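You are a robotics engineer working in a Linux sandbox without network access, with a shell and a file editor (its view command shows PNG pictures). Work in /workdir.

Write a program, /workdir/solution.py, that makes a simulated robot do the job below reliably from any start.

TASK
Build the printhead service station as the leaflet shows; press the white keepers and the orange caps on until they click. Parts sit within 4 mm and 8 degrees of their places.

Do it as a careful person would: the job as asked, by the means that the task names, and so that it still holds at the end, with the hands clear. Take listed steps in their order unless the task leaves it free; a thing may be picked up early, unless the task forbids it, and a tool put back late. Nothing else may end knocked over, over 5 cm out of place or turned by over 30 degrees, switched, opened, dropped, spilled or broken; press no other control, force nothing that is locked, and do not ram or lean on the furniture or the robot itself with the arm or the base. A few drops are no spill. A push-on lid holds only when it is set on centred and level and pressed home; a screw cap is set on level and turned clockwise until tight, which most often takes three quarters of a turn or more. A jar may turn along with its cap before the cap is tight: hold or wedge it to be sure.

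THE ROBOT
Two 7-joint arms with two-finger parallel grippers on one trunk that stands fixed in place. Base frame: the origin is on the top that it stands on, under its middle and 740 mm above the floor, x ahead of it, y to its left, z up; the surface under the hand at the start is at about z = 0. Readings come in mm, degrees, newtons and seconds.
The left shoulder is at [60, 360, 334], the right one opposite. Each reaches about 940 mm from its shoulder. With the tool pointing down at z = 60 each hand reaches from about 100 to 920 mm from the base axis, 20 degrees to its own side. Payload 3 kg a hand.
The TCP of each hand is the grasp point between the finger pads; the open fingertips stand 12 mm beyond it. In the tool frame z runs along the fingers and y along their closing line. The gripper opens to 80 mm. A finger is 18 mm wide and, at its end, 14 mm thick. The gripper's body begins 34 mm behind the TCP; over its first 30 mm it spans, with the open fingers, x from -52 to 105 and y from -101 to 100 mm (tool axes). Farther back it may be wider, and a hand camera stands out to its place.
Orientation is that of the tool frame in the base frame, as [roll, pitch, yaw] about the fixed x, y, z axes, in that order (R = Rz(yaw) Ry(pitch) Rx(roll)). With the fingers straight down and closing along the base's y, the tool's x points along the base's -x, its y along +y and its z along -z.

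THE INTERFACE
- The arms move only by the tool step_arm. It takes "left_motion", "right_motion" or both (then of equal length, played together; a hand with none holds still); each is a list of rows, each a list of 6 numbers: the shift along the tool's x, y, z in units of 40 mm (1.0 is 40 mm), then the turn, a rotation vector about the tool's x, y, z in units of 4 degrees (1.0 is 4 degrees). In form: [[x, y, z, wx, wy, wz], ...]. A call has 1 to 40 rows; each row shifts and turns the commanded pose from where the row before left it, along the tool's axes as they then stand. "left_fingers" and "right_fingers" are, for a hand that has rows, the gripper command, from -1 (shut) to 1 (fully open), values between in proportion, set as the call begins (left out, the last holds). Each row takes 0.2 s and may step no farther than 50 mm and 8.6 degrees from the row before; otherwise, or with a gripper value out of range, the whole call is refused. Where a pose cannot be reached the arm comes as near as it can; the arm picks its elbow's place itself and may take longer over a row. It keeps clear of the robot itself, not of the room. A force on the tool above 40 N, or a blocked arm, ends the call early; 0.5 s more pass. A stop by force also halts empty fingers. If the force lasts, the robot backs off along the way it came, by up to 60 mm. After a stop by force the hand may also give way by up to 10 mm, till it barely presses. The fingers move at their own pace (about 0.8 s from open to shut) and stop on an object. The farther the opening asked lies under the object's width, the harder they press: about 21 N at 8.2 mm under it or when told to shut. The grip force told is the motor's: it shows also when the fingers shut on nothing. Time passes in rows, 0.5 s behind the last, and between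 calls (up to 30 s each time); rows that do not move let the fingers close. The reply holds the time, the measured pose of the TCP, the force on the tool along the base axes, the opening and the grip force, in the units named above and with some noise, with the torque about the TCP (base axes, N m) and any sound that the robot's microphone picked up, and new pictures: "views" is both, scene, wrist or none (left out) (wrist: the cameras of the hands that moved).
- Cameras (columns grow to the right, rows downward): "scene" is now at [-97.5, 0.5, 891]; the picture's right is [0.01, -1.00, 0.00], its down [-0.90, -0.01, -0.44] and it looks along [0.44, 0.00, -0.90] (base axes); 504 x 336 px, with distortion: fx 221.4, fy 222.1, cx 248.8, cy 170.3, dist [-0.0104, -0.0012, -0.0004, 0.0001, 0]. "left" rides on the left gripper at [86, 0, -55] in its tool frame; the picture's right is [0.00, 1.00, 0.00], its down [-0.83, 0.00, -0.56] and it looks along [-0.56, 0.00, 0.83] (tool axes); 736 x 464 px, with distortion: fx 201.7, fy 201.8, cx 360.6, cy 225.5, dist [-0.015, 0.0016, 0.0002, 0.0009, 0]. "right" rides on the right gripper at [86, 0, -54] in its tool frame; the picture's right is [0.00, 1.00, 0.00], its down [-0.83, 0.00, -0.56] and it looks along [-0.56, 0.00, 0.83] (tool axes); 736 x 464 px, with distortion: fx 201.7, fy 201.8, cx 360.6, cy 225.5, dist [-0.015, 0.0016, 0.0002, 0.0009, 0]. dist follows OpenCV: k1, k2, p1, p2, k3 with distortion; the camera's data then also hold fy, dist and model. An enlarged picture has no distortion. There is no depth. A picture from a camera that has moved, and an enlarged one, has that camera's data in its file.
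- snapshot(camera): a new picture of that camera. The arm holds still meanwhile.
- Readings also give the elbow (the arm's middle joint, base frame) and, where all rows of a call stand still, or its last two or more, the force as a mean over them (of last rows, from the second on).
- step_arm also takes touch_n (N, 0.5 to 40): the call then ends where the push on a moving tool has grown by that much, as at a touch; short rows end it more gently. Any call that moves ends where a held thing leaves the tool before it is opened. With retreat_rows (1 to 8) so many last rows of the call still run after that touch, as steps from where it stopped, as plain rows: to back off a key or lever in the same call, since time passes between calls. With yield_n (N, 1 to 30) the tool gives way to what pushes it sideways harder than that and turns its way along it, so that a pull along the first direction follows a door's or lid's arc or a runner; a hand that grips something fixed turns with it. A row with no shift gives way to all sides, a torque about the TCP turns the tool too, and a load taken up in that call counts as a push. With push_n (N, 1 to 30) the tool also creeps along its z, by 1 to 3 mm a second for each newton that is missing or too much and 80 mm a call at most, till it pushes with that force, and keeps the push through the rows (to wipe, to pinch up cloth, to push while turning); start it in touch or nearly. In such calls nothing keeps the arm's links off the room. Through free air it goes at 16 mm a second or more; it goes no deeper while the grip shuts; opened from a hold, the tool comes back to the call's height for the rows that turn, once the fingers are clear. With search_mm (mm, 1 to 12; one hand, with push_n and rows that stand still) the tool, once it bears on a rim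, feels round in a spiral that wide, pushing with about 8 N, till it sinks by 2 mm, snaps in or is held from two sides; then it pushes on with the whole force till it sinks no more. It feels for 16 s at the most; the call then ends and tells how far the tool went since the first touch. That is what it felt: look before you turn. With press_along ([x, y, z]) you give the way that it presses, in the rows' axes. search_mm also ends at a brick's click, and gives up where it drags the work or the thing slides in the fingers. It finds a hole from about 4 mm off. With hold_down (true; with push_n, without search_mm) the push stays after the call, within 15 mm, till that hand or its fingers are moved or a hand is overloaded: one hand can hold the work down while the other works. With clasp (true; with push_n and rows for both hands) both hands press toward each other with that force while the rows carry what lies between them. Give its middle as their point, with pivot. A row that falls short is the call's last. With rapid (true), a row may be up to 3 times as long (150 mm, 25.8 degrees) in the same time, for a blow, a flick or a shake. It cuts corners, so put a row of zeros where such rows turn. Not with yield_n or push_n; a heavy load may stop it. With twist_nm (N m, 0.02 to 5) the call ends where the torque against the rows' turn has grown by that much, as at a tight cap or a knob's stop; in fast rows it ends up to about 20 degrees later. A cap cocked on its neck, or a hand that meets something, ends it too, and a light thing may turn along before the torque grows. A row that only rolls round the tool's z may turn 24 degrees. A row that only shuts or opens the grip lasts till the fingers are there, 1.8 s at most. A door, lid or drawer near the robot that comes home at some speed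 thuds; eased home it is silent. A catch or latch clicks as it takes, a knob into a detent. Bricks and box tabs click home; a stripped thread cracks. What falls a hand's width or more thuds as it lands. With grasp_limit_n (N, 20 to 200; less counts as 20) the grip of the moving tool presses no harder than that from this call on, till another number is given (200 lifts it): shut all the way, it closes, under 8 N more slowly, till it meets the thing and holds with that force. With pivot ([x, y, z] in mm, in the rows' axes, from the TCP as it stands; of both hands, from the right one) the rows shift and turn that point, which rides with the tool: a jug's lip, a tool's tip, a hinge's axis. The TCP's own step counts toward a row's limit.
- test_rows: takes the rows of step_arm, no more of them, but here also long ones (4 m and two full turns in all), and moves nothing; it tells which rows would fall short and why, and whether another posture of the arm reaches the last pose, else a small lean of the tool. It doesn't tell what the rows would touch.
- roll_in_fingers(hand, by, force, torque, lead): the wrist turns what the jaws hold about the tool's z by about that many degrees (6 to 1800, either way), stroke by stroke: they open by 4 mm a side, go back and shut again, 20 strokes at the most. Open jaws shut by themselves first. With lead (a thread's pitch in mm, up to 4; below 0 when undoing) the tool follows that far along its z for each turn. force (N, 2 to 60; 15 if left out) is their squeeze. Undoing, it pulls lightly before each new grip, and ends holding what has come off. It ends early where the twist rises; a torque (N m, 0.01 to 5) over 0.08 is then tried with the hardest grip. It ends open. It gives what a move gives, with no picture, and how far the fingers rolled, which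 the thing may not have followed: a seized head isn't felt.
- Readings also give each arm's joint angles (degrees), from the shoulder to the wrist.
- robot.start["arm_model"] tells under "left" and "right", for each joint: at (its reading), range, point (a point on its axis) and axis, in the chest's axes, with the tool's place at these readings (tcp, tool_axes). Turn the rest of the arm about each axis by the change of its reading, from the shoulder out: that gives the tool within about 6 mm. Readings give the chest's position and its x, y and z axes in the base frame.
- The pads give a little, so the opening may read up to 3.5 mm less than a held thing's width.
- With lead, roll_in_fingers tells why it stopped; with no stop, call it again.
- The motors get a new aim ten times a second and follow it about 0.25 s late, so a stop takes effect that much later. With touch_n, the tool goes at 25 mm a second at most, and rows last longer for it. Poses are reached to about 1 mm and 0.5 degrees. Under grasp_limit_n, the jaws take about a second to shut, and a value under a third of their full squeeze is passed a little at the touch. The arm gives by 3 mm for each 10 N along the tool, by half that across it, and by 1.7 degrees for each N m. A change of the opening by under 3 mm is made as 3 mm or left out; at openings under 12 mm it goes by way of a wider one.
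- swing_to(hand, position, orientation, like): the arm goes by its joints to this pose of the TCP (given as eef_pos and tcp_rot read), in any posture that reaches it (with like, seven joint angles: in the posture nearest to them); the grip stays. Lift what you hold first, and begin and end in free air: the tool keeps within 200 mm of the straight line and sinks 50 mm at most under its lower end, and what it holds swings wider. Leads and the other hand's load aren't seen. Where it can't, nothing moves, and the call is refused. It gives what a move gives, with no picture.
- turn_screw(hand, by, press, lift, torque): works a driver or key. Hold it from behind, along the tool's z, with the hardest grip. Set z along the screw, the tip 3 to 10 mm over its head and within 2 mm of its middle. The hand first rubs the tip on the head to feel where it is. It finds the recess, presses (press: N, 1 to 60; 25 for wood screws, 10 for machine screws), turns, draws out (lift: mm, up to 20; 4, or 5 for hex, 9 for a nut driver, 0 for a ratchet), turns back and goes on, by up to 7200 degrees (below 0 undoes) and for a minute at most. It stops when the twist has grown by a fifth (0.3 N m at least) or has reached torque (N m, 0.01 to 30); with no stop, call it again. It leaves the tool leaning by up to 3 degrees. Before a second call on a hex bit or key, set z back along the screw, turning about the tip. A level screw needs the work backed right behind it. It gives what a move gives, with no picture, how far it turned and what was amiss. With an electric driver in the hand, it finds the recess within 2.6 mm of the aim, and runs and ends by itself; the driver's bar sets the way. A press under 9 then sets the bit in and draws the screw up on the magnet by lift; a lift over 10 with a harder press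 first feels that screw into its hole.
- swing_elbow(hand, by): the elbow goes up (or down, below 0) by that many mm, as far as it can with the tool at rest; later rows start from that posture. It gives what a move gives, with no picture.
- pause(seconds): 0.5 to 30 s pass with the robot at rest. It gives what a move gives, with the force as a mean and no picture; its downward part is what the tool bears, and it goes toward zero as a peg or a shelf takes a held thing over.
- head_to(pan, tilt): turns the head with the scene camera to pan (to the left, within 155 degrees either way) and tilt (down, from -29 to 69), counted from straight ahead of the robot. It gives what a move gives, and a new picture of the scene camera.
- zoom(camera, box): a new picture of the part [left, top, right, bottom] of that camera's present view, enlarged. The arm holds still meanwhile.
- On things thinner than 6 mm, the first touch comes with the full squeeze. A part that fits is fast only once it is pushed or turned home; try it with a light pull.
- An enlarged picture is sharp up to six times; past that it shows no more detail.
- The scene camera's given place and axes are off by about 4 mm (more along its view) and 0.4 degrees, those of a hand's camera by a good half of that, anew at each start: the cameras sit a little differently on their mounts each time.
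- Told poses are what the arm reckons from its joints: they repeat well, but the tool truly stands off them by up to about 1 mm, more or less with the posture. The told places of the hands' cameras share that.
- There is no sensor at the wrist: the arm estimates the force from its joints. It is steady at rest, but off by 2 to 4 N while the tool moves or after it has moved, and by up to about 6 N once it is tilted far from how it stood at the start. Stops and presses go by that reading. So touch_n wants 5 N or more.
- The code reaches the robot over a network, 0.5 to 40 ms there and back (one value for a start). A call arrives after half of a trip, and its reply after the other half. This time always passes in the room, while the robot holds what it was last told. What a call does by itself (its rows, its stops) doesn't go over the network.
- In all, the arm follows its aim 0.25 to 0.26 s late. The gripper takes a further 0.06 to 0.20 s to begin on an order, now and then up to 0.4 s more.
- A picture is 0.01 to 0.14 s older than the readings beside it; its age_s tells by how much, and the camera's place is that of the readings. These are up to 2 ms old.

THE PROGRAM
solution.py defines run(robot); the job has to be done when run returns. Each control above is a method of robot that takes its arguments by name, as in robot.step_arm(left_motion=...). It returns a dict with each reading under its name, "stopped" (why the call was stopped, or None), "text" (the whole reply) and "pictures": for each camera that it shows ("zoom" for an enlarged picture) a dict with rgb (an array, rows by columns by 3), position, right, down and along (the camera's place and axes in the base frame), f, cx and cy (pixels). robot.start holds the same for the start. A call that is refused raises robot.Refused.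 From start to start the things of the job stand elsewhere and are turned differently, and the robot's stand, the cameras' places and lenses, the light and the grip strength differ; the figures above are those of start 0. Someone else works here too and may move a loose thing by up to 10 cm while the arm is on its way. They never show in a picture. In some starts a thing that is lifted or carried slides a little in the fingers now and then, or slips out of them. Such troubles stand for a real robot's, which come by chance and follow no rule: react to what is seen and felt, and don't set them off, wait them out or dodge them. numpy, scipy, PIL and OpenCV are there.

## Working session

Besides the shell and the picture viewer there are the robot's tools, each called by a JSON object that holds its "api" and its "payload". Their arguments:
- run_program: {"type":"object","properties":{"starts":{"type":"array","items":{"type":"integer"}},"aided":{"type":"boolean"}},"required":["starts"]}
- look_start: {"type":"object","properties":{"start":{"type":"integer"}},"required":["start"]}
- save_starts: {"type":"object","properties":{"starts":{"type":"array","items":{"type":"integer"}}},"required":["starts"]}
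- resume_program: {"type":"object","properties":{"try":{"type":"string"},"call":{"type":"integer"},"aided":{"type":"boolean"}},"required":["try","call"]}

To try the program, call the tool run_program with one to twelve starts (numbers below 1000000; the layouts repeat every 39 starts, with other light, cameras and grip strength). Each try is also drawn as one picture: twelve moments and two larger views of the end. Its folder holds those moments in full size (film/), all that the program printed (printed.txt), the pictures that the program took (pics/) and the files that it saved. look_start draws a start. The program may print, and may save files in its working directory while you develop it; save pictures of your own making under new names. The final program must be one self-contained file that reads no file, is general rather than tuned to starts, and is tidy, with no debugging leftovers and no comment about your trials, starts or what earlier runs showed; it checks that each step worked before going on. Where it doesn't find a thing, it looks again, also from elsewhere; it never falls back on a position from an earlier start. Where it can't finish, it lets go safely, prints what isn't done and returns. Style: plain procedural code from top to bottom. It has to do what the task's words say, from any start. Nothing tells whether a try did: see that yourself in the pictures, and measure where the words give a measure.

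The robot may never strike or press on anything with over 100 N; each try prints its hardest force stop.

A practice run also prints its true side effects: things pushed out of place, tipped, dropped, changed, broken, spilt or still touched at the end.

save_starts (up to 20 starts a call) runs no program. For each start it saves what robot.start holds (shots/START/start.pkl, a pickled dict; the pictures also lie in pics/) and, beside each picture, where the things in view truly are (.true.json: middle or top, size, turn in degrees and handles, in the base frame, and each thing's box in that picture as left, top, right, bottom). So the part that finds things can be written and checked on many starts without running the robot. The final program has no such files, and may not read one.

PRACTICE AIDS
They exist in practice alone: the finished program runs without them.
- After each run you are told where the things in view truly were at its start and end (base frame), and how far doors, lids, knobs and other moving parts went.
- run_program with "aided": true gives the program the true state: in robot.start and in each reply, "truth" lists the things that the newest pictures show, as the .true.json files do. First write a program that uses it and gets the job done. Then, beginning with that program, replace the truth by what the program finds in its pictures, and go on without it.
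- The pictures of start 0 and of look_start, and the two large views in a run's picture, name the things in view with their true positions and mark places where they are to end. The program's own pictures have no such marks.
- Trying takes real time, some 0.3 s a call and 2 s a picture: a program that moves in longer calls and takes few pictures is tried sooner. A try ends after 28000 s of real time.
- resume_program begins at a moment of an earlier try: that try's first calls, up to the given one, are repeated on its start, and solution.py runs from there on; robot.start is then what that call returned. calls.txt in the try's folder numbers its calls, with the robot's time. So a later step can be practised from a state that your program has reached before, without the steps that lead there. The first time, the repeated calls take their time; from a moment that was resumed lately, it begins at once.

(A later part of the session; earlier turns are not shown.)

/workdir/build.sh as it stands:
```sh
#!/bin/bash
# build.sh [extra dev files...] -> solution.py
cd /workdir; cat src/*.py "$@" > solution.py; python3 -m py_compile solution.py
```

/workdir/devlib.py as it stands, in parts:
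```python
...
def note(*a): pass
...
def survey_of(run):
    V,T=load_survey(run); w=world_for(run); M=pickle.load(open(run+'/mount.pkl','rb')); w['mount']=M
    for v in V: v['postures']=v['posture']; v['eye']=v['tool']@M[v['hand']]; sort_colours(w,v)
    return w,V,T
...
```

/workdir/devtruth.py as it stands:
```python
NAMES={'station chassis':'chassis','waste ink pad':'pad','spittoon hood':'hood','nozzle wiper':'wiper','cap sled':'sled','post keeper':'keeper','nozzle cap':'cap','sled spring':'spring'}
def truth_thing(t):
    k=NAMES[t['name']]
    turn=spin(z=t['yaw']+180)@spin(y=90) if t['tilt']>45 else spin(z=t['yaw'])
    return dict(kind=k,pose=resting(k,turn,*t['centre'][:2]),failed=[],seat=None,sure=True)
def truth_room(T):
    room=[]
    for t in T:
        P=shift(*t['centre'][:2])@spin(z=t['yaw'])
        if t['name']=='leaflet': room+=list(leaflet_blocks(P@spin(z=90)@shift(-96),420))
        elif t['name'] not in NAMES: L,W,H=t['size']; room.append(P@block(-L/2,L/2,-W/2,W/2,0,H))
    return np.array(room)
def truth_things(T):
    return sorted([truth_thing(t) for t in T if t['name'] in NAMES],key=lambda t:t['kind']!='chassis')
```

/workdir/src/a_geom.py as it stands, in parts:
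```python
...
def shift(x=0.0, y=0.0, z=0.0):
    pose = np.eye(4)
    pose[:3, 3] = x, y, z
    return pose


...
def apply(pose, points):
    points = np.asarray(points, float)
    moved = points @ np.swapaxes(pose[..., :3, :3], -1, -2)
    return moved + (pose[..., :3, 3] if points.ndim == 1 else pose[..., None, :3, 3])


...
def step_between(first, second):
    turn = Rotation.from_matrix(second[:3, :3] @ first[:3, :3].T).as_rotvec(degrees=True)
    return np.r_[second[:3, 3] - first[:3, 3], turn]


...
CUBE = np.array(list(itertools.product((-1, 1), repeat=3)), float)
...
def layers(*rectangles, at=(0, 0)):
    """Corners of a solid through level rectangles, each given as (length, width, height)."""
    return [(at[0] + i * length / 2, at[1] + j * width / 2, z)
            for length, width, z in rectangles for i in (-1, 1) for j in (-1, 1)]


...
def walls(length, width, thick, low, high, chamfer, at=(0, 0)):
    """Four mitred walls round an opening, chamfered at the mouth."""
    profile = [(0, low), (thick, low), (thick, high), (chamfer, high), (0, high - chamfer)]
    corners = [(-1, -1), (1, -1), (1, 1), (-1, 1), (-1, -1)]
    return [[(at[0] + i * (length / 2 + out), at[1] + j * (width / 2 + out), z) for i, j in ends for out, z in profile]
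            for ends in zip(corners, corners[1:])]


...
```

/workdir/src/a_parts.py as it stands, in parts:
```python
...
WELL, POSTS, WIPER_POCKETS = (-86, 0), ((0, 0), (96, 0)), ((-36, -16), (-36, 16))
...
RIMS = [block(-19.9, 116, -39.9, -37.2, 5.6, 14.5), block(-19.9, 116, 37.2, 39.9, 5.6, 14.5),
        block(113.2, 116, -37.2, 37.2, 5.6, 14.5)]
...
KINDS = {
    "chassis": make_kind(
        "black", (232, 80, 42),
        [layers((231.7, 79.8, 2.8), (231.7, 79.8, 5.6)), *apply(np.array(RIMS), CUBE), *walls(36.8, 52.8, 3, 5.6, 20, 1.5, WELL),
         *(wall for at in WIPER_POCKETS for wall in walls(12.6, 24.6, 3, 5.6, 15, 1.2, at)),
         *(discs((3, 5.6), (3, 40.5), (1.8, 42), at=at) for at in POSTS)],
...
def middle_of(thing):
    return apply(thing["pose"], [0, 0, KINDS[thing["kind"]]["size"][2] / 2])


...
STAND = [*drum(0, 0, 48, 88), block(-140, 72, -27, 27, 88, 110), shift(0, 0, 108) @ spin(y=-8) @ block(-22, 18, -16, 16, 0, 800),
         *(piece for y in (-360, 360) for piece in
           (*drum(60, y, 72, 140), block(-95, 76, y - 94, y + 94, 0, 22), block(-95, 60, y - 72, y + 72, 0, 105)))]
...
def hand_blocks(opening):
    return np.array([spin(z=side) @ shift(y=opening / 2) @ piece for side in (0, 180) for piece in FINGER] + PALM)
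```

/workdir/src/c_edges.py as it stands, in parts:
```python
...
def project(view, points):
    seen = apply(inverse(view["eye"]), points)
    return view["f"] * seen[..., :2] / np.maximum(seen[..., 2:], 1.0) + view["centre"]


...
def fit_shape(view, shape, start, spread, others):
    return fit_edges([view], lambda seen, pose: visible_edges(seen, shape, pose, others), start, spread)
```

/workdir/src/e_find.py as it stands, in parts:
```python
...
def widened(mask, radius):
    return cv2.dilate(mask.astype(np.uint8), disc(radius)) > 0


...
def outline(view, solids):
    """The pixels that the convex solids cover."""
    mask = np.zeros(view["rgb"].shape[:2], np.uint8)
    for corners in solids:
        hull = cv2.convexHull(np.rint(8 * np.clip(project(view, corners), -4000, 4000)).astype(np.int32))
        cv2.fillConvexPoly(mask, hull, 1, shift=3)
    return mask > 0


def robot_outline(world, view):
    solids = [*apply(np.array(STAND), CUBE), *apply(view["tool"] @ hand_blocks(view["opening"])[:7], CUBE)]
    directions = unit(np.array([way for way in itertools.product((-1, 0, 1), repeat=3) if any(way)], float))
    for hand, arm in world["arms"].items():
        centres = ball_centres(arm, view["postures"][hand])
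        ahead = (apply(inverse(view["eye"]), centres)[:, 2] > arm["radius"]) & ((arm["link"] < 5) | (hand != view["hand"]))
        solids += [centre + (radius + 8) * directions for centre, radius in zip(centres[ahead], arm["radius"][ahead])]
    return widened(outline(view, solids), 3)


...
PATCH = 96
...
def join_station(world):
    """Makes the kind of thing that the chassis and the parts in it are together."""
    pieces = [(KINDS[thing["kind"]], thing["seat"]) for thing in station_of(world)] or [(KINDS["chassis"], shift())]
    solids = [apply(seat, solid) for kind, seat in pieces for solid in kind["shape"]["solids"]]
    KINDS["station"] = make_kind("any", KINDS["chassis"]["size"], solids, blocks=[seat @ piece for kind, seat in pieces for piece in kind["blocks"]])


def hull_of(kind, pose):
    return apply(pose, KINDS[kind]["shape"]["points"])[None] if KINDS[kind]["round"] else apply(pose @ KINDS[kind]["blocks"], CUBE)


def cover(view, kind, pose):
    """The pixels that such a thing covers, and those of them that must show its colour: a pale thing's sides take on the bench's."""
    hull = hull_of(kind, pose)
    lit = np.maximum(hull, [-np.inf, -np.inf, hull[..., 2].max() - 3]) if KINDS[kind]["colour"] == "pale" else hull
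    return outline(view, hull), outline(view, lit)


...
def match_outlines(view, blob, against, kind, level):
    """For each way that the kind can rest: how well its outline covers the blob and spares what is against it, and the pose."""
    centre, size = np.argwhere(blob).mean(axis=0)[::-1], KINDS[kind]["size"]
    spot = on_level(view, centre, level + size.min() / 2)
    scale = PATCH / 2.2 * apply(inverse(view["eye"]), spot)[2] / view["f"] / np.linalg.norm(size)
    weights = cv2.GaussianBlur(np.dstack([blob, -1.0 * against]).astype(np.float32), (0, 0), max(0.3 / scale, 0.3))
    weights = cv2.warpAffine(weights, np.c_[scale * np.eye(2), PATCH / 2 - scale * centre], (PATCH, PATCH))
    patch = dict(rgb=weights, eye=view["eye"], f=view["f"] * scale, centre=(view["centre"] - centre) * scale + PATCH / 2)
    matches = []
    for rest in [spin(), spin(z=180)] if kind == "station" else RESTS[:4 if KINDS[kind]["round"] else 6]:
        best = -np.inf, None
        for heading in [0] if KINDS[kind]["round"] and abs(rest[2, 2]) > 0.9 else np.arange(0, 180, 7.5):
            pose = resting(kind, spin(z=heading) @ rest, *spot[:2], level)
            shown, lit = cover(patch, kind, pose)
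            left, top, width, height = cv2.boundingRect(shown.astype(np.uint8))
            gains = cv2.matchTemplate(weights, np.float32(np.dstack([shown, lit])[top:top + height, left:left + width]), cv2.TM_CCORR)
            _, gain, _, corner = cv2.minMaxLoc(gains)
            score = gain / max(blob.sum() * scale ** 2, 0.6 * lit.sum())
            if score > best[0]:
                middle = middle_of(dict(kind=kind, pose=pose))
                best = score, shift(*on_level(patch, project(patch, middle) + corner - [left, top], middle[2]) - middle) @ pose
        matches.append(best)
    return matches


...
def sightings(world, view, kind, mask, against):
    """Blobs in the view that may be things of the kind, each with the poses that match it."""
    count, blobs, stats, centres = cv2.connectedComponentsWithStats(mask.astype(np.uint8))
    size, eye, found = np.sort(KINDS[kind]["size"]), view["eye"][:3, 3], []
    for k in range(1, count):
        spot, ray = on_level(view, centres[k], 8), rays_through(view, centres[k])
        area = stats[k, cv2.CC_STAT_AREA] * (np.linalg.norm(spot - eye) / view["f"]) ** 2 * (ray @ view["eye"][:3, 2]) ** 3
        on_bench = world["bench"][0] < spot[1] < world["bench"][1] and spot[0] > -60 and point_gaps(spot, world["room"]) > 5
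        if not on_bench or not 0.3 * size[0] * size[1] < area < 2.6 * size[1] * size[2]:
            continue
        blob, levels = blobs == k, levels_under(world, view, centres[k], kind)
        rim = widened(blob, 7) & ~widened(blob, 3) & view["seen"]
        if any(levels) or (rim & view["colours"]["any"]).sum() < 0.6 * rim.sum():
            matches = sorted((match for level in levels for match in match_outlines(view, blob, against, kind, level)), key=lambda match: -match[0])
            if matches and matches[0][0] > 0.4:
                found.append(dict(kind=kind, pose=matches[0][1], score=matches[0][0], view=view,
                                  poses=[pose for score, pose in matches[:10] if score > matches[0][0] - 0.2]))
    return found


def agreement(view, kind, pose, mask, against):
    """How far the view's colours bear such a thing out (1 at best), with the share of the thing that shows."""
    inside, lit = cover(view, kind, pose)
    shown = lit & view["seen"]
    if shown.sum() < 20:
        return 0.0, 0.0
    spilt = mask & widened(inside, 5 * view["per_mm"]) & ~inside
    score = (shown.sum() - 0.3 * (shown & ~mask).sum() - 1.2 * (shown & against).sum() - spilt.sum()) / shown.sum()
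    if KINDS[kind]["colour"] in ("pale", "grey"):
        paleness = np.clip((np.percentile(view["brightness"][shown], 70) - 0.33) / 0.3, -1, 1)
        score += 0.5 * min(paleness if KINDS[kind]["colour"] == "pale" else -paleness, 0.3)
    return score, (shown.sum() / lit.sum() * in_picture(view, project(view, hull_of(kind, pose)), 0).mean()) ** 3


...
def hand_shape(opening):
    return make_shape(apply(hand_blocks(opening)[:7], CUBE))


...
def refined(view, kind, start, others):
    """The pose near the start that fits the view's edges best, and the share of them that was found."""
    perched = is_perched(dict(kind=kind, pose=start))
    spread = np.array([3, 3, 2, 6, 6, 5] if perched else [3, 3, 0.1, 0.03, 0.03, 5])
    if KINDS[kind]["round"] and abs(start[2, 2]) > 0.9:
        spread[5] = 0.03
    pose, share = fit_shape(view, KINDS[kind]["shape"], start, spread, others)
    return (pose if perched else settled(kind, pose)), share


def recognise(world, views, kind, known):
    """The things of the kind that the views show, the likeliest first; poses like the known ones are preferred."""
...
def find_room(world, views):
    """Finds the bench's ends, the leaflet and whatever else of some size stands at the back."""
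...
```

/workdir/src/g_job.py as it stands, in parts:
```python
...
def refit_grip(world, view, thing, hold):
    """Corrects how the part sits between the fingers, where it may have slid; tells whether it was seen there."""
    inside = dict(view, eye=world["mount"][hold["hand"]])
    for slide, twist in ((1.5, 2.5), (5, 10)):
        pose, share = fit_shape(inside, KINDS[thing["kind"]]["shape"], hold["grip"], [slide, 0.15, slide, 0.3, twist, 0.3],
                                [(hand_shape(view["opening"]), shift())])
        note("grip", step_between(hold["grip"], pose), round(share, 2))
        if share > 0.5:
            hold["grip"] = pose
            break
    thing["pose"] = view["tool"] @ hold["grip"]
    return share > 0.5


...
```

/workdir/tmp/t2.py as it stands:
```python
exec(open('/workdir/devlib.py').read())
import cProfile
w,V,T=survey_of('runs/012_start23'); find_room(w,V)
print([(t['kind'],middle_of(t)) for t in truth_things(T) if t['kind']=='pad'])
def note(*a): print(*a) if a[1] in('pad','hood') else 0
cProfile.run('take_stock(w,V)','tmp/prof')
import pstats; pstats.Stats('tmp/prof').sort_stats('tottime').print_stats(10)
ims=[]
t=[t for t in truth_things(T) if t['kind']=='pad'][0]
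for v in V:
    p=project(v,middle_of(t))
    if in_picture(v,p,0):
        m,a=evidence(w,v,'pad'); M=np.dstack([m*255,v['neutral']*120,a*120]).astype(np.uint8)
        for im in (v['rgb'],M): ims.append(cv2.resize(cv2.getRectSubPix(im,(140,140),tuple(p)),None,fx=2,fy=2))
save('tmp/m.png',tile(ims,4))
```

View /workdir/tmp/m.png

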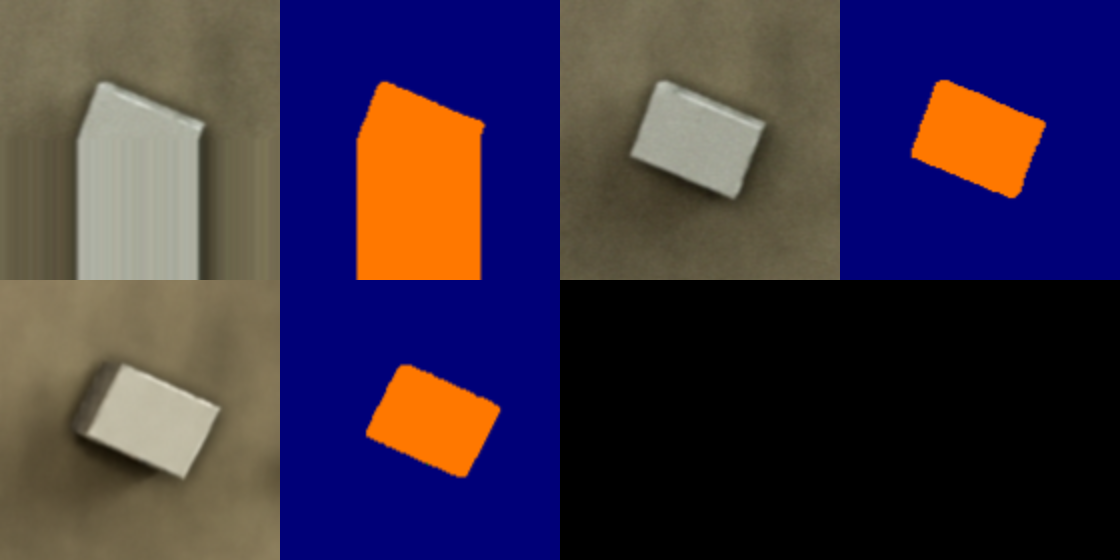

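```bash
cd /workdir; python3 - <<'E'
p='src/e_find.py'; s=open(p).read()
s=s.replace('''    weights = cv2.GaussianBlur(np.dstack([blob, -1.0 * against]).astype(np.float32), (0, 0), max(0.3 / scale, 0.3))
    weights = cv2.warpAffine(weights, np.c_[scale * np.eye(2), PATCH / 2 - scale * centre], (PATCH, PATCH))
    patch = dict(rgb=weights,''','''    pro, contra = (cv2.warpAffine(cv2.GaussianBlur(np.float32(mask), (0, 0), max(0.3 / scale, 0.3)),
                                  np.c_[scale * np.eye(2), PATCH / 2 - scale * centre], (PATCH, PATCH)) for mask in (blob, against))
    patch = dict(rgb=pro,''')
s=s.replace('''            gains = cv2.matchTemplate(weights, np.float32(np.dstack([shown, lit])[top:top + height, left:left + width]), cv2.TM_CCORR)
            _, gain, _, corner = cv2.minMaxLoc(gains)
''','''            gains, losses = (cv2.matchTemplate(weights, np.float32(mask[top:top + height, left:left + width]), cv2.TM_CCORR)
                             for weights, mask in ((pro, shown), (contra, lit)))
            _, gain, _, corner = cv2.minMaxLoc(gains - losses)
''')
s=s.replace('''    hull = hull_of(kind, pose)
    lit = np.maximum(hull, [-np.inf, -np.inf, hull[..., 2].max() - 3]) if KINDS[kind]["colour"] == "pale" else hull
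    return outline(view, hull), outline(view, lit)
''','''    hull = hull_of(kind, pose)
    whole = outline(view, hull)
    return whole, outline(view, np.maximum(hull, [-np.inf, -np.inf, hull[..., 2].max() - 3])) if KINDS[kind]["colour"] == "pale" else whole
''')
s=s.replace('''    for corners in solids:
        hull = cv2.convexHull(np.rint(8 * np.clip(project(view, corners), -4000, 4000)).astype(np.int32))
''','''    for pixels in project(view, solids):
        hull = cv2.convexHull(np.rint(8 * np.clip(pixels, -4000, 4000)).astype(np.int32))
''')
s=s.replace('''    solids = [*apply(np.array(STAND), CUBE), *apply(view["tool"] @ hand_blocks(view["opening"])[:7], CUBE)]
    directions''','''    mask = outline(view, apply(np.concatenate([STAND, view["tool"] @ hand_blocks(view["opening"])[:7]]), CUBE))
    directions''')
s=s.replace('''        solids += [centre + (radius + 8) * directions for centre, radius in zip(centres[ahead], arm["radius"][ahead])]
    return widened(outline(view, solids), 3)''','''        mask |= outline(view, centres[ahead, None] + (arm["radius"][ahead, None, None] + 8) * directions)
    return widened(mask, 3)''')
s=s.replace('''                found.append(dict(kind=kind, pose=matches[0][1], score=matches[0][0], view=view,
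''','''                cut = (widened(blob, 3) & ~view["seen"]).any() or blob.sum() > blob[2:-2, 2:-2].sum()
                found.append(dict(kind=kind, pose=matches[0][1], score=matches[0][0] - 0.4 * cut, view=view,
''')
open(p,'w').write(s)
E
python3 tmp/t2.py | cut -c1-200 | head -22
```

```text
[('pad', array([321.,  58.,  14.]))]
  seen pad [321.35  57.83  14.  ] [-0.  0.  1.] [(1.56, 0.76), (1.45, 0.77), (1.15, 0.56), (1.2, 0.52)]
  seen pad [114.23 -16.1   14.  ] [0. 0. 1.] [(1.45, 0.8), (1.33, 0.8), (1.16, 0.74), (1.01, 0.7), (0.83, 0.7), (0.58, 0.63)]
  seen pad [327.26  69.79  18.  ] [-1.  0. -0.] [(0.05, 0.45), (0.07, 0.46), (0.82, 0.55), (0.77, 0.55)]
  seen pad [141.67 463.1   18.  ] [1. 0. 0.] [(-0.87, 0.06), (-0.87, 0.08), (-0.85, 0.07), (-0.85, 0.07)]
  seen hood [111.53 -16.24  17.  ] [0. 0. 1.] [(1.56, 0.81), (1.32, 0.63), (1.17, 0.59), (1.19, 0.62), (1.04, 0.51), (1.14, 0.59)]
  seen hood [316.4   63.72  32.4 ] [-0.  1.  0.] [(0.5, 0.79), (0.49, 0.75), (0.36, 0.58), (0.39, 0.62)]
Fri Dec 25 10:24:39 2026    tmp/prof

         2447841 function calls (2447805 primitive calls) in 30.354 seconds

   Ordered by: internal time
   List reduced from 323 to 10 due to restriction <10>

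   ncalls  tottime  percall  cumtime  percall filename:lineno(function)
    75511    6.183    0.000    6.183    0.000 {method 'reduce' of 'numpy.ufunc' objects}
    21004    5.314    0.000    5.314    0.000 {matchTemplate}
    68288    1.461    0.000    1.944    0.000 /workdir/src/a_geom.py:46(apply)
      118    1.139    0.010    1.575    0.013 /workdir/src/c_edges.py:98(search_step)
      113    1.101    0.010   18.509    0.164 /workdir/src/e_find.py:116(match_outlines)
      853    1.010    0.001    1.010    0.001 {dilate}
```

```bash
cd /workdir; python3 - <<'E'
p='src/e_find.py'; s=open(p).read()
s=s.replace('''    if KINDS[kind]["colour"] in ("pale", "grey"):
        paleness = np.clip((np.percentile(view["brightness"][shown], 70) - 0.33) / 0.3, -1, 1)
        score += 0.5 * min(paleness if KINDS[kind]["colour"] == "pale" else -paleness, 0.3)
''','''    if KINDS[kind]["colour"] in ("pale", "grey"):
        dim, bright = np.percentile(view["brightness"][shown], (35, 70))
        score += 0.5 * np.clip((dim - 0.28 if KINDS[kind]["colour"] == "pale" else 0.33 - bright) / 0.3, -1, 0.3)
''')
open(p,'w').write(s)
p='src/g_job.py'; s=open(p).read()
s=s.replace('''    for slide, twist in ((1.5, 2.5), (5, 10)):
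        pose, share = fit_shape(inside, KINDS[thing["kind"]]["shape"], hold["grip"], [slide, 0.15, slide, 0.3, twist, 0.3],
                                [(hand_shape(view["opening"]), shift())])
        note("grip", step_between(hold["grip"], pose), round(share, 2))
        if share > 0.5:
            hold["grip"] = pose
            break
    thing["pose"] = view["tool"] @ hold["grip"]
    return share > 0.5
''','''    fits = [fit_shape(inside, KINDS[thing["kind"]]["shape"], hold["grip"], [slide, 0.15, slide, 0.3, twist, 0.3],
                      [(hand_shape(view["opening"]), shift())]) for slide, twist in ((1.5, 2.5), (4, 8))]
    for pose, share in fits: note("grip", step_between(hold["grip"], pose), round(share, 2))
    pose, share = fits[int(fits[1][1] > fits[0][1] + 0.05)]
    if share > 0.3:
        hold["grip"] = pose
    thing["pose"] = view["tool"] @ hold["grip"]
    return share > 0.3
''')
open(p,'w').write(s)
E
cat > tmp/det4.py <<'E'
exec(open('/workdir/devlib.py').read())
for run in sys.argv[1:]:
    w,V,T=survey_of(run); find_room(w,V); join_station(w); tr=truth_things(T)
    w['things']=[dict(kind='chassis',seat=shift(),pose=tr[0]['pose'])]; o=run[9:]
    for kind in ('pad','hood','keeper','spring'):
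        f=recognise(w,V,kind,[]); good=[any(t['kind']==kind and np.linalg.norm(middle_of(t)-middle_of(x))<6 for t in tr) for x in f]
        o+='  %s %s / %s'%(kind,[round(float(x['score']),2) for x,g in zip(f,good) if g],[round(float(x['score']),2) for x,g in zip(f,good) if not g][:1])
    print(o,flush=True)
E
(python3 tmp/det4.py runs/012_start{0,1,10,16,18,21} > tmp/a.txt & python3 tmp/det4.py runs/012_start{23,25,3,4,7,9} > tmp/b.txt; wait); cat tmp/a.txt tmp/b.txt; ./build.sh devtail.py
```

```text
start0  pad [1.64] / [0.82]  hood [1.5] / [0.37]  keeper [1.61, 1.58] / [0.65]  spring [1.53, 1.47] / [0.76]
start1  pad [1.62] / [0.83]  hood [1.58] / [0.24]  keeper [1.61, 1.49] / [0.69]  spring [1.39, 1.26] / [0.77]
start10  pad [1.66] / [0.72]  hood [1.59] / [0.34]  keeper [1.46, 1.46] / [0.8]  spring [1.56, 1.38] / [0.66]
start16  pad [1.67] / [0.75]  hood [1.66] / [0.42]  keeper [1.56, 1.55] / [0.73]  spring [1.43, 1.37] / [0.77]
start18  pad [1.63] / [0.6]  hood [1.64] / [0.23]  keeper [1.43, 1.06] / [0.46]  spring [1.14, 1.11] / [0.53]
start21  pad [1.62] / [0.83]  hood [1.58] / [0.33]  keeper [1.6, 1.59] / [0.68]  spring [1.42, 1.38] / [0.7]
start23  pad [1.56] / [0.88]  hood [1.56] / [0.5]  keeper [1.58, 1.48] / [0.56]  spring [1.45, 1.42] / [0.59]
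start25  pad [1.54] / [0.87]  hood [1.6] / [0.65]  keeper [1.07, 0.96] / [0.61]  spring [1.27, 1.13] / [0.72]
start3  pad [1.62] / [0.61]  hood [1.61] / [0.43]  keeper [1.55, 1.53] / [0.56]  spring [1.33, 1.32] / [0.77]
start4  pad [1.66] / [0.8]  hood [1.63] / [0.43]  keeper [1.6, 1.42] / [0.66]  spring [1.44, 1.38] / [0.91]
start7  pad [1.62] / [0.84]  hood [1.58] / [0.46]  keeper [1.57, 1.41] / [0.74]  spring [1.34, 1.29] / [0.66]
start9  pad [1.59] / [0.65]  hood [1.46] / [0.28]  keeper [1.6, 1.58] / [0.73]  spring [1.37, 1.34] / [0.57]
```

{"api": "run_program", "payload": {"starts": [13,1,25], "aided": true}}

```text
start 13: the program ran to its end; ended at 619 s after 502 calls; force stops 1, the hardest at 40 N; side effects: none; picture: runs/015_start13/film.png
truly, at the start (base frame, mm): station chassis middle [313.0, -8.0, 21.0], turned -90.0 degrees; waste ink pad middle [322.0, 251.0, 14.0], turned 3.0 degrees; spittoon hood middle [160.0, 193.0, 17.0], turned -149.0 degrees; nozzle wiper middle [295.0, 360.0, 16.0], turned -107.0 degrees; nozzle wiper middle [434.0, -6.0, 16.0], turned 101.0 degrees; sled spring middle [131.0, -52.0, 10.0], turned 25.0 degrees; cap sled middle [458.0, -181.0, 6.0], turned -118.0 degrees; post keeper middle [185.0, -195.0, 7.0], turned 158.0 degrees; post keeper middle [338.0, -306.0, 7.0], turned 109.0 degrees; nozzle cap middle [386.0, -5.0, 7.0], turned 56.0 degrees; nozzle cap middle [231.0, 0.0, 7.0], turned -121.0 degrees; nozzle cap middle [330.0, -208.0, 7.0], turned -175.0 degrees; nozzle cap middle [442.0, -94.0, 7.0], turned -87.0 degrees; leaflet middle [610.0, -25.0, 133.0], turned -90.0 degrees; pack of surface wipes middle [601.0, 395.0, 27.0], turned -83.0 degrees
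truly, at the end (base frame, mm): station chassis middle [315.0, -4.0, 21.0], turned -91.0 degrees; waste ink pad middle [475.0, 240.0, 14.0], turned -90.0 degrees; spittoon hood middle [160.0, 193.0, 17.0], turned -149.0 degrees; nozzle wiper middle [295.0, 360.0, 16.0], turned -107.0 degrees; nozzle wiper middle [434.0, -6.0, 16.0], turned 101.0 degrees; sled spring middle [131.0, -52.0, 10.0], turned 25.0 degrees; cap sled middle [458.0, -181.0, 6.0], turned -118.0 degrees; post keeper middle [185.0, -195.0, 7.0], turned 158.0 degrees; post keeper middle [338.0, -306.0, 7.0], turned 109.0 degrees; nozzle cap middle [386.0, -5.0, 7.0], turned 56.0 degrees; nozzle cap middle [231.0, 0.0, 7.0], turned -121.0 degrees; nozzle cap middle [330.0, -208.0, 7.0], turned -175.0 degrees; nozzle cap middle [442.0, -94.0, 7.0], turned -87.0 degrees; pack of surface wipes middle [601.0, 395.0, 27.0], turned -83.0 degrees; mug middle [601.0, 785.0, 48.0], turned -125.0 degrees
Not done: these parts are not in place: pad, hood, spring, spring, wiper, wiper, sled, keeper, keeper, cap, cap, cap, cap

start 1: the program crashed; ended at 405 s after 240 calls; force stops 0; side effects: none; picture: runs/015_start1/film.png
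truly, at the start (base frame, mm): station chassis middle [190.0, 44.0, 21.0], turned 88.0 degrees; waste ink pad middle [410.0, 293.0, 14.0], turned -33.0 degrees; spittoon hood middle [292.0, 493.0, 17.0], turned 147.0 degrees; nozzle wiper middle [304.0, 151.0, 16.0], turned 148.0 degrees; nozzle wiper middle [274.0, 260.0, 16.0], turned 113.0 degrees; sled spring middle [431.0, 197.0, 10.0], turned 17.0 degrees; cap sled middle [414.0, -171.0, 6.0], turned 158.0 degrees; post keeper middle [350.0, -21.0, 7.0], turned -82.0 degrees; post keeper middle [339.0, -315.0, 7.0], turned -30.0 degrees; nozzle cap middle [202.0, -199.0, 7.0], turned 84.0 degrees; nozzle cap middle [104.0, -69.0, 7.0], turned -3.0 degrees; nozzle cap middle [334.0, -77.0, 7.0], turned -26.0 degrees; nozzle cap middle [375.0, 30.0, 7.0], turned -85.0 degrees; leaflet middle [610.0, 125.0, 133.0], turned -90.0 degrees; pack of surface wipes middle [601.0, 545.0, 27.0], turned -83.0 degrees
truly, at the end (base frame, mm): station chassis middle [190.0, 44.0, 21.0], turned 88.0 degrees; waste ink pad middle [187.0, -41.0, 20.0], turned 88.0 degrees; spittoon hood middle [292.0, 495.0, 17.0], turned 128.0 degrees; nozzle wiper middle [304.0, 151.0, 16.0], turned 148.0 degrees; nozzle wiper middle [274.0, 260.0, 16.0], turned 113.0 degrees; sled spring middle [276.0, -93.0, 10.0], turned 34.0 degrees; sled spring middle [431.0, 197.0, 10.0], turned 17.0 degrees; cap sled middle [414.0, -171.0, 6.0], turned 158.0 degrees; post keeper middle [350.0, -21.0, 7.0], turned -82.0 degrees; post keeper middle [339.0, -315.0, 7.0], turned -30.0 degrees; nozzle cap middle [202.0, -199.0, 7.0], turned 84.0 degrees; nozzle cap middle [104.0, -69.0, 7.0], turned -3.0 degrees; nozzle cap middle [334.0, -77.0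, 7.0], turned -26.0 degrees; nozzle cap middle [375.0, 30.0, 7.0], turned -85.0 degrees; pack of surface wipes middle [601.0, 545.0, 27.0], turned -83.0 degrees
solution.py:584: RuntimeWarning: divide by zero encountered in power
  step = np.linalg.solve(weighted @ slopes + np.diag(spread ** -2.0),
solution.py:585: RuntimeWarning: invalid value encountered in divide
  weighted @ targets - step_between(start, pose) / spread ** 2)
Traceback (most recent call last):
  File "solution.py", line 1556, in run
    _run(robot); note('END')
    ~~~~^^^^^^^
  File "solution.py", line 1520, in run
    work_on(world, kind, seat)
    ~~~~~~~^^^^^^^^^^^^^^^^^^^
  File "solution.py", line 1484, in work_on
    survey(world)
    ~~~~~~^^^^^^^
  File "solution.py", line 1072, in survey
    if views and take_stock(world, views):
                 ~~~~~~~~~~^^^^^^^^^^^^^^
  File "solution.py", line 1047, in take_stock
    for found in recognise(world, views, kind, [old["pose"] for old in before if old["kind"] == kind]) if found["score"] > 0.85]
                 ~~~~~~~~~^^^^^^^^^^^^^^^^^^^^^^^^^^^^^^^^^^^^^^^^^^^^^^^^^^^^^^^^^^^^^^^^^^^^^^^^^^^^
  File "solution.py", line 982, in recognise
    pose, share = refined(blob["view"], kind, start, others)
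                  ~~~~~~~^^^^^^^^^^^^^^^^^^^^^^^^^^^^^^^^^^^
  File "solution.py", line 969, in refined
    pose, share = fit_shape(view, KINDS[kind]["shape"], start, spread, others)
                  ~~~~~~~~~^^^^^^^^^^^^^^^^^^^^^^^^^^^^^^^^^^^^^^^^^^^^^^^^^^^
  File "solution.py", line 592, in fit_shape
    return fit_edges([view], lambda seen, pose: visible_edges(seen, shape, pose, others), start, spread)
  File "solution.py", line 573, in fit_edges
    terms = edge_terms(views, edges_in, pose, spread * (stage == 0))
  File "solution.py", line 542, in edge_terms
    points, directions = edges_in(view, pose)
                         ~~~~~~~~^^^^^^^^^^^^
  File "solution.py", line 592, in <lambda>
    return fit_edges([view], lambda seen, pose: visible_edges(seen, shape, pose, others), start, spread)
                                                ~~~~~~~~~~~~~^^^^^^^^^^^^^^^^^^^^^^^^^^^
  File "solution.py", line 506, in visible_edges
    part = np.concatenate([(np.arange(n) + 0.5) / n for n in counts])
ValueError: need at least one array to concatenate

start 25: the program ran to its end; ended at 889 s after 758 calls; force stops 2, the hardest at 40 N; side effects: none; picture: runs/015_start25/film.png
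truly, at the start (base frame, mm): station chassis middle [256.0, 173.0, 21.0], turned -36.0 degrees; waste ink pad middle [364.0, -77.0, 14.0], turned 162.0 degrees; spittoon hood middle [293.0, 444.0, 17.0], turned -94.0 degrees; nozzle wiper middle [354.0, 27.0, 16.0], turned 177.0 degrees; nozzle wiper middle [275.0, -55.0, 16.0], turned 133.0 degrees; sled spring middle [474.0, -108.0, 10.0], turned -172.0 degrees; sled spring middle [465.0, 127.0, 10.0], turned -24.0 degrees; cap sled middle [452.0, -207.0, 6.0], turned -112.0 degrees; post keeper middle [457.0, -13.0, 7.0], turned -141.0 degrees; post keeper middle [366.0, -152.0, 7.0], turned -124.0 degrees; nozzle cap middle [474.0, -69.0, 7.0], turned -148.0 degrees; nozzle cap middle [150.0, 10.0, 7.0], turned -78.0 degrees; nozzle cap middle [422.0, 118.0, 7.0], turned 143.0 degrees; nozzle cap middle [217.0, -139.0, 7.0], turned 108.0 degrees; leaflet middle [610.0, 75.0, 133.0], turned -90.0 degrees; pack of surface wipes middle [601.0, 495.0, 27.0], turned -83.0 degrees
truly, at the end (base frame, mm): station chassis middle [256.0, 173.0, 21.0], turned -37.0 degrees; waste ink pad middle [360.0, -75.0, 14.0], turned 165.0 degrees; spittoon hood middle [293.0, 444.0, 17.0], turned -94.0 degrees; nozzle wiper middle [354.0, 27.0, 16.0], turned 177.0 degrees; nozzle wiper middle [275.0, -55.0, 16.0], turned 133.0 degrees; sled spring middle [474.0, -108.0, 10.0], turned -172.0 degrees; sled spring middle [465.0, 127.0, 10.0], turned -24.0 degrees; cap sled middle [452.0, -207.0, 6.0], turned -112.0 degrees; post keeper middle [457.0, -13.0, 7.0], turned -141.0 degrees; post keeper middle [366.0, -152.0, 7.0], turned -124.0 degrees; nozzle cap middle [474.0, -69.0, 7.0], turned -148.0 degrees; nozzle cap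 middle [150.0, 10.0, 7.0], turned -78.0 degrees; nozzle cap middle [422.0, 118.0, 7.0], turned 143.0 degrees; nozzle cap middle [217.0, -139.0, 7.0], turned 108.0 degrees; pack of surface wipes middle [601.0, 495.0, 27.0], turned -83.0 degrees; sticky notes middle [601.0, -765.0, 5.0], turned -102.0 degrees
Not done: these parts are not in place: pad, hood, spring, spring, wiper, wiper, sled, keeper, keeper, cap, cap, cap, cap
```

```bash
cd /workdir; cat > tmp/lg.sh <<'E'
#!/bin/bash
# lg.sh run from count : compact log
grep -v "  seen \|step_ . {'[a-z]*_fingers\|view " runs/$1/log.txt | sed -e 's/stopped in row \([0-9]*\) ([a-z]* hand): the force on the tool changed.*/TOUCH \1/' -e 's/^ *[0-9]* *\([0-9.]*\) \(s[a-z_]*\)/\1 \2/' -e 's/, / /g' -e 's/  */ /g' | cut -c1-${W:-170} | tail -n +$2 | head -n $3
E
chmod +x tmp/lg.sh; tmp/lg.sh 015_start13 14 50; echo; tmp/lg.sh 015_start25 14 36; echo;  tmp/lg.sh 015_start1 14 60
```

```text
49.5 swing r [523.1 -318.8 246.5] F [1.3 0.4 -0.4] w 80.0 [ -3 -1 9 131 -3 62 -17]
52.6 swing r [320.5 249.8 93.3] F [1.3 1.6 -0.4] w 80.0 [ 58 38 9 101 -9 42 -20]
56.5 step_ r [322.8 250.5 69.1] F [-0.4 0.8 -0.3] w 46.0 
58.7 step_ r {'touch_n': 7} [322.5 250.0 29.0] F [1.5 1.0 0.6] w 46.0 
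 took [ 0.47 -0.79 1.6 0. -0.1 -0.03] 36.0 27.0
62.0 step_ r [321.9 250.2 93.4] F [1.6 2.4 -0.6] w 27.0 
64.9 swing r [312.4 76.5 96.7] F [0.9 0.9 0.2] w 27.0 [ 59 17 1 136 -1 26 61]
 grip [ 0.13 0.01 -0.36 -0.02 0.26 0.04] 0.51
 grip [ 1.56 -0.01 -3.02 -0.06 -1.24 0.02] 0.49
 station [ 2.27 0.08 0.06 -0. -0. 0.46] 0.64
66.5 step_ r [312.9 76.9 54.2] F [1.6 0.4 1.0] w 27.0 
 grip [ 0.17 -0.01 -0.23 -0.05 -0.04 0.03] 0.56
 grip [ 0.2 -0.01 -0.25 -0.05 -0.04 0.03] 0.56
 station [ 0.17 -0.83 0.01 0. 0.01 -0.41] 0.62
67.8 step_ r [313.5 76.3 53.9] F [2.0 0.4 0.0] w 27.0 
69.1 step_ r {'touch_n': 7} [313.6 76.5 49.0] F [0.6 1.6 1.7] w 27.0 TOUCH 4
 down [ 0.24 0.16 16.49 0.07 0.01 0.21]
69.8 step_ r [313.5 76.3 52.3] F [1.0 0.8 0.0] w 27.0 
70.6 step_ r [313.6 74.6 51.9] F [1.6 0.6 -0.3] w 27.0 
71.7 step_ r {'touch_n': 7} [313.5 75.0 48.6] F [0.7 1.1 0.8] w 27.0 TOUCH 3
 down [ 0.14 -1.34 16.09 0.07 0.01 -0.29]
72.5 step_ r [313.6 74.9 51.6] F [1.1 0.6 -0.5] w 27.0 
73.2 step_ r [313.2 76.8 51.5] F [3.0 0.1 -0.5] w 27.0 
74.4 step_ r {'touch_n': 7} [312.9 76.8 48.3] F [2.3 0.3 -0.9] w 27.0 TOUCH 3
 down [-0.46 0.46 15.79 0.07 0.01 0.21]
75.1 step_ r [312.8 76.6 51.7] F [1.5 -0.3 -0.5] w 27.0 
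75.8 step_ r [314.2 76.3 51.5] F [1.7 -0.7 -0.5] w 27.0 
76.9 step_ r {'touch_n': 7} [314.3 76.2 49.5] F [0.0 0.1 0.7] w 27.0 TOUCH 3
 down [ 0.94 -0.14 16.99 0.07 0.01 0.11]
77.6 step_ r [314.4 76.1 52.6] F [0.6 0.1 0.0] w 27.0 
78.3 step_ r [313.7 76.6 52.5] F [1.2 -0.5 -0.5] w 27.0 
79.6 step_ r {'touch_n': 7} [313.4 76.4 48.6] F [0.7 0.7 1.5] w 27.0 TOUCH 3
 down [ 0.04 0.06 16.09 -0.43 0.21 -0.29]
80.3 step_ r [313.5 76.4 51.7] F [1.6 1.3 -0.9] w 27.0 
81.0 step_ r [314.0 75.1 51.6] F [1.5 1.9 -1.1] w 27.0 
82.2 step_ r {'touch_n': 7} [314.0 75.5 49.2] F [1.0 1.2 1.2] w 27.0 TOUCH 3
 down [ 0.64 -0.84 16.69 0.07 0.01 0.21]
82.9 step_ r [314.1 75.4 52.3] F [1.6 0.4 -0.9] w 27.0 
83.6 step_ r [312.3 77.0 52.0] F [2.5 1.9 -0.1] w 27.0 
84.9 step_ r {'touch_n': 7} [312.1 76.9 47.4] F [1.6 1.1 0.8] w 27.0 TOUCH 4
 down [-1.26 0.56 14.89 0.07 0.01 0.21]
85.6 step_ r [312.4 77.5 50.5] F [1.4 0.9 -0.7] w 27.0 
86.4 step_ r [312.3 75.5 50.9] F [1.2 2.8 -0.8] w 27.0 
87.5 step_ r {'touch_n': 7} [312.1 76.0 47.6] F [1.6 1.5 1.5] w 27.0 TOUCH 3
 down [-1.26 -0.34 15.09 -0.13 -0.49 -0.29]
88.3 step_ r [312.3 75.6 50.4] F [0.8 0.5 -1.0] w 27.0 
89.0 step_ r [315.5 77.3 50.2] F [0.9 1.0 -1.0] w 27.0 
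90.0 step_ r {'touch_n': 7} [315.5 77.4 49.9] F [1.6 0.8 0.4] w 27.0 TOUCH 2
 down [ 2.14 1.06 17.39 0.07 0.01 -0.39]
90.7 step_ r [315.4 77.2 53.2] F [1.1 1.0 -2.2] w 27.0 

58.2 swing r [362.3 -78.7 93.2] F [-0.5 -1.0 -1.1] w 80.1 [ 40 7 2 154 -1 19 -118]
62.3 step_ r [362.9 -77.1 67.9] F [-0.5 -0.6 -0.6] w 61.9 
64.4 step_ r {'touch_n': 7} [363.3 -76.6 28.5] F [-1.1 0.5 -0.3] w 61.9 
 took [-0.1 -0.11 0.5 0.09 -0.03 -0.15] 52.0 38.1
68.0 step_ r [363.3 -76.5 93.8] F [-1.2 -0.5 -2.1] w 38.1 
70.0 swing r [185.6 228.9 95.7] F [-0.8 -0.7 -1.5] w 38.1 [ 74 29 4 116 -4 35 -63]
 grip [ 2.28 0. -1.66 0.02 0.96 -0.02] 0.49
 grip [ 2.94 -0.01 -2.09 -0. 1.19 -0.01] 0.51
 station [-1.72 -4.15 0.05 0. 0.01 0.35] 0.51
71.7 step_ r [181.8 225.8 51.3] F [-0.3 0.1 -1.0] w 38.1 
 grip [-1.19 0.03 0.48 0.04 -0.76 0.03] 0.64
 grip [-1.46 0.03 0.66 0.04 -0.84 0.03] 0.64
 station [-1.09 0.14 0.01 -0. 0. -0.35] 0.57
72.8 step_ r [181.8 225.4 51.5] F [-0.5 -0.4 -1.3] w 38.1 
74.0 step_ r {'touch_n': 7} [181.8 225.6 49.2] F [-0.9 -0.6 -0.9] w 38.1 TOUCH 3
 down [-0.32 0.03 18.37 0.08 0.18 0.25]
74.7 step_ r [182.8 225.7 52.4] F [-1.3 0.0 -1.5] w 38.1 
75.4 step_ r [183.0 225.2 52.1] F [-0.4 0.4 -1.0] w 38.1 
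76.6 step_ r {'touch_n': 7} [183.4 225.5 49.1] F [-0.8 -0.2 -0.8] w 38.1 TOUCH 3
 down [ 1.28 -0.07 18.27 0.14 -0.24 -0.25]
77.3 step_ r [183.3 225.1 52.3] F [-1.6 -0.8 -1.2] w 38.1 
78.0 step_ r [181.4 225.8 52.1] F [-1.2 0.0 -1.6] w 38.1 
79.1 step_ r {'touch_n': 7} [181.3 225.7 49.3] F [-0.5 0.7 -1.4] w 38.1 TOUCH 3
 down [-0.82 0.13 18.47 -0.48 0.1 -0.25]
79.9 step_ r [181.2 225.9 52.4] F [0.3 0.8 -2.5] w 38.1 
80.6 step_ r [182.1 225.9 52.0] F [-0.9 1.0 -2.3] w 38.1 
81.7 step_ r {'touch_n': 7} [182.1 226.4 49.2] F [0.1 0.6 -0.4] w 38.1 TOUCH 3
 down [-0.02 0.83 18.37 0.14 -0.24 0.25]
82.4 step_ r [182.1 226.2 52.2] F [-0.2 0.7 -1.7] w 38.1 
83.2 step_ r [181.8 225.2 52.2] F [-1.2 0.1 -1.8] w 38.1 
84.3 step_ r {'touch_n': 7} [182.3 224.2 49.0] F [-0.6 -1.3 0.7] w 38.1 TOUCH 3
 down [ 0.18 -1.37 18.17 -0. 0.24 0.25]
85.0 step_ r [181.8 224.7 51.9] F [-0.5 -1.4 -1.8] w 38.1 
85.8 step_ r [183.3 226.3 52.3] F [-1.0 -0.7 -1.9] w 38.1 
86.8 step_ r {'touch_n': 7} [183.2 226.3 49.3] F [-0.7 -0.2 -0.3] w 38.1 TOUCH 3
 down [ 1.08 0.73 18.47 0.14 -0.24 -0.25]

54.2 step_ l [409.8 293.5 68.8] F [0.8 -0.1 -0.2] w 61.9 
56.4 step_ l {'touch_n': 7} [409.6 292.8 28.8] F [1.0 -0.9 0.3] w 61.9 
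 took [-0.02 -0.27 0.3 -0.08 0.05 0.03] 52.0 38.9
60.0 step_ l [409.0 293.0 92.9] F [1.1 1.4 0.1] w 38.9 
62.0 swing l [185.8 -40.1 95.9] F [0.5 0.4 0.8] w 38.9 [ 72 8 1 153 0 20 -20]
 grip [ 0.24 0. -0.42 0.05 0.17 -0.04] 0.59
 grip [ 0.31 0. -0.47 0.05 0.18 -0.04] 0.59
 station [ 0.92 -1.74 0.1 -0.01 0. -0.04] 0.55
63.5 step_ l [186.6 -41.7 52.2] F [-0.3 -0.6 0.5] w 38.9 
 grip [-0.03 0. 0.01 0.05 -0.02 -0.03] 0.61
 grip [-0.05 0.01 0.02 0.05 -0.02 -0.03] 0.61
 station [ 0.25 -0.47 0.02 -0. -0. 0.16] 0.39
 PUT BACK
65.0 step_ l [186.2 -42.1 96.5] F [1.0 -0.8 -0.9] w 38.9 
67.6 swing l [409.4 290.8 93.3] F [-1.4 -0.7 -0.5] w 38.9 [ 37 1 -25 164 2 15 -23]
69.2 step_ l [409.5 292.9 73.6] F [1.4 -1.0 -0.3] w 38.9 
72.2 step_ l {'touch_n': 6} [409.2 293.6 28.9] F [0.8 -0.2 0.3] w 38.9 
75.2 step_ l [409.1 293.7 93.8] F [0.3 1.0 0.9] w 61.9 
 SURVEY
77.9 swing l [349.6 400.7 400.1] F [-0.5 0.1 -0.3] w 61.9 [ -4 -36 -2 140 -3 94 -5]
80.3 swing l [349.5 119.8 399.9] F [1.4 0.3 0.4] w 61.9 [ 29 -23 4 130 12 89 31]
82.9 swing l [429.7 520.2 329.9] F [0.4 0.4 0.3] w 61.9 [-19 -25 -4 145 -2 60 -2]
84.7 swing r [349.9 -399.9 400.1] F [-0.5 1.7 0.0] w 80.0 [ -4 -36 -2 140 -3 95 -5]
87.2 swing r [349.6 -119.2 400.2] F [-1.0 -0.6 0.0] w 80.0 [ 29 -22 5 130 12 89 31]
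 PLAN pad ('right' True)
116.2 swing r [408.7 292.1 93.6] F [-0.9 -1.0 -0.5] w 80.0 [61 51 1 77 -1 52 5]
120.3 step_ r [410.1 292.8 68.3] F [-1.5 0.8 -1.0] w 46.0 
122.5 step_ r {'touch_n': 7} [409.9 292.8 28.2] F [-1.3 -0.6 -0.4] w 46.0 
 took [ 0.26 0.16 1.2 -0.11 -0.17 0.23] 36.0 26.4
125.9 step_ r [409.7 292.5 93.4] F [-0.7 1.2 -2.5] w 26.4 
129.4 swing r [186.4 -40.2 96.4] F [-1.1 -0.4 -1.2] w 26.4 [ 57 -1 12 166 1 15 -110]
 grip [-0.13 -0.02 0.3 -0.01 -0.07 -0.04] 0.48
 grip [-0.28 -0.03 0.4 -0. -0.1 -0.05] 0.48
 station [-0.99 0.08 0.08 0. 0.01 0.44] 0.63
131.0 step_ r [185.7 -40.1 54.0] F [-1.1 1.4 0.3] w 26.4 
 grip [-0.07 -0.03 0.04 0. 0.07 -0.06] 0.49
 grip [-0.12 -0.03 0.08 -0.01 0.04 -0.07] 0.49
 station [ 0.21 0.02 0.01 -0. -0. -0.41] 0.54
132.2 step_ r [185.8 -40.2 54.3] F [-0.9 1.3 0.3] w 26.4 
133.6 step_ r {'touch_n': 7} [185.3 -39.3 48.7] F [0.0 1.5 1.6] w 26.4 TOUCH 4
 down [-0.02 0.92 15.67 -0.01 -0.2 0.25]
134.3 step_ r [185.1 -40.6 51.8] F [-0.9 0.5 -0.4] w 26.4 
135.1 step_ r [185.2 -40.7 51.6] F [-0.6 0.7 -0.7] w 26.4 
136.3 step_ r {'touch_n': 7} [185.3 -40.2 48.3] F [-0.5 -0.3 -1.1] w 26.4 TOUCH 4
 down [-0.02 0.02 15.27 0.11 0.3 -0.15]
137.1 step_ r [185.2 -40.6 51.6] F [-0.8 -0.8 -1.5] w 26.4 
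137.8 step_ r [184.9 -41.3 51.4] F [-0.9 -0.4 -1.2] w 26.4 
139.1 step_ r {'touch_n': 7} [185.7 -40.9 48.2] F [-0.8 0.1 -0.9] w 26.4 TOUCH 4
 down [ 0.38 -0.68 15.17 -0.01 -0.2 -0.25]
139.8 step_ r [185.5 -41.2 51.3] F [-0.7 -1.4 -1.3] w 26.4 
140.6 step_ r [183.5 -40.6 51.5] F [0.2 0.5 -0.1] w 26.4 
141.6 step_ r {'touch_n': 7} [183.8 -40.6 50.0] F [-1.2 -0.1 -0.5] w 26.4 TOUCH 2
 down [-1.52 -0.38 16.97 -0.01 -0.2 0.25]
142.3 step_ r [183.8 -41.1 53.3] F [-1.0 0.6 -1.5] w 26.4 
143.0 step_ r [186.4 -40.0 53.4] F [-1.0 0.6 -1.3] w 26.4 
145.4 step_ r {'touch_n': 7} [186.7 -40.0 36.0] F [-0.3 -0.2 2.1] w 26.4 TOUCH 9
 down [ 1.38 0.22 2.97 0.11 0.3 -0.25]
148.3 step_ r [186.3 -40.1 101.3] F [-1.5 0.6 -0.9] w 40.4 
 seated [ 0.85 -1.09 2.41 0.34 0.64 -0.14] 0.71
 PLAN hood ('left' True)
```

```bash
cd /workdir; python3 - <<'E'
p='src/a_parts.py'; s=open(p).read()
s=s.replace('''        [layers((231.7, 79.8, 2.8), (231.7, 79.8, 5.6)), *apply(np.array(RIMS), CUBE), *walls(36.8, 52.8, 3, 5.6, 20, 1.5, WELL),
         *(wall''','''        [layers((200, 50, 0), (200, 50, 2.8)), layers((231.7, 79.8, 2.8), (231.7, 79.8, 5.6)),
         *apply(np.array(RIMS), CUBE), *walls(36.8, 52.8, 3, 5.6, 20, 1.5, WELL),
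         *(wall''')
open(p,'w').write(s)
p='src/e_find.py'; s=open(p).read()
s=s.replace('''np.array([3, 3, 2, 6, 6, 5] if perched else [3, 3, 0.1, 0.03, 0.03, 5])''','''np.array([3, 3, 2, 6, 6, 5] if perched else [3, 3, 0.1, 0.03, 0.03, 5], float)''')
open(p,'w').write(s)
E
./build.sh devtail.py
```

```text
(no output)
```

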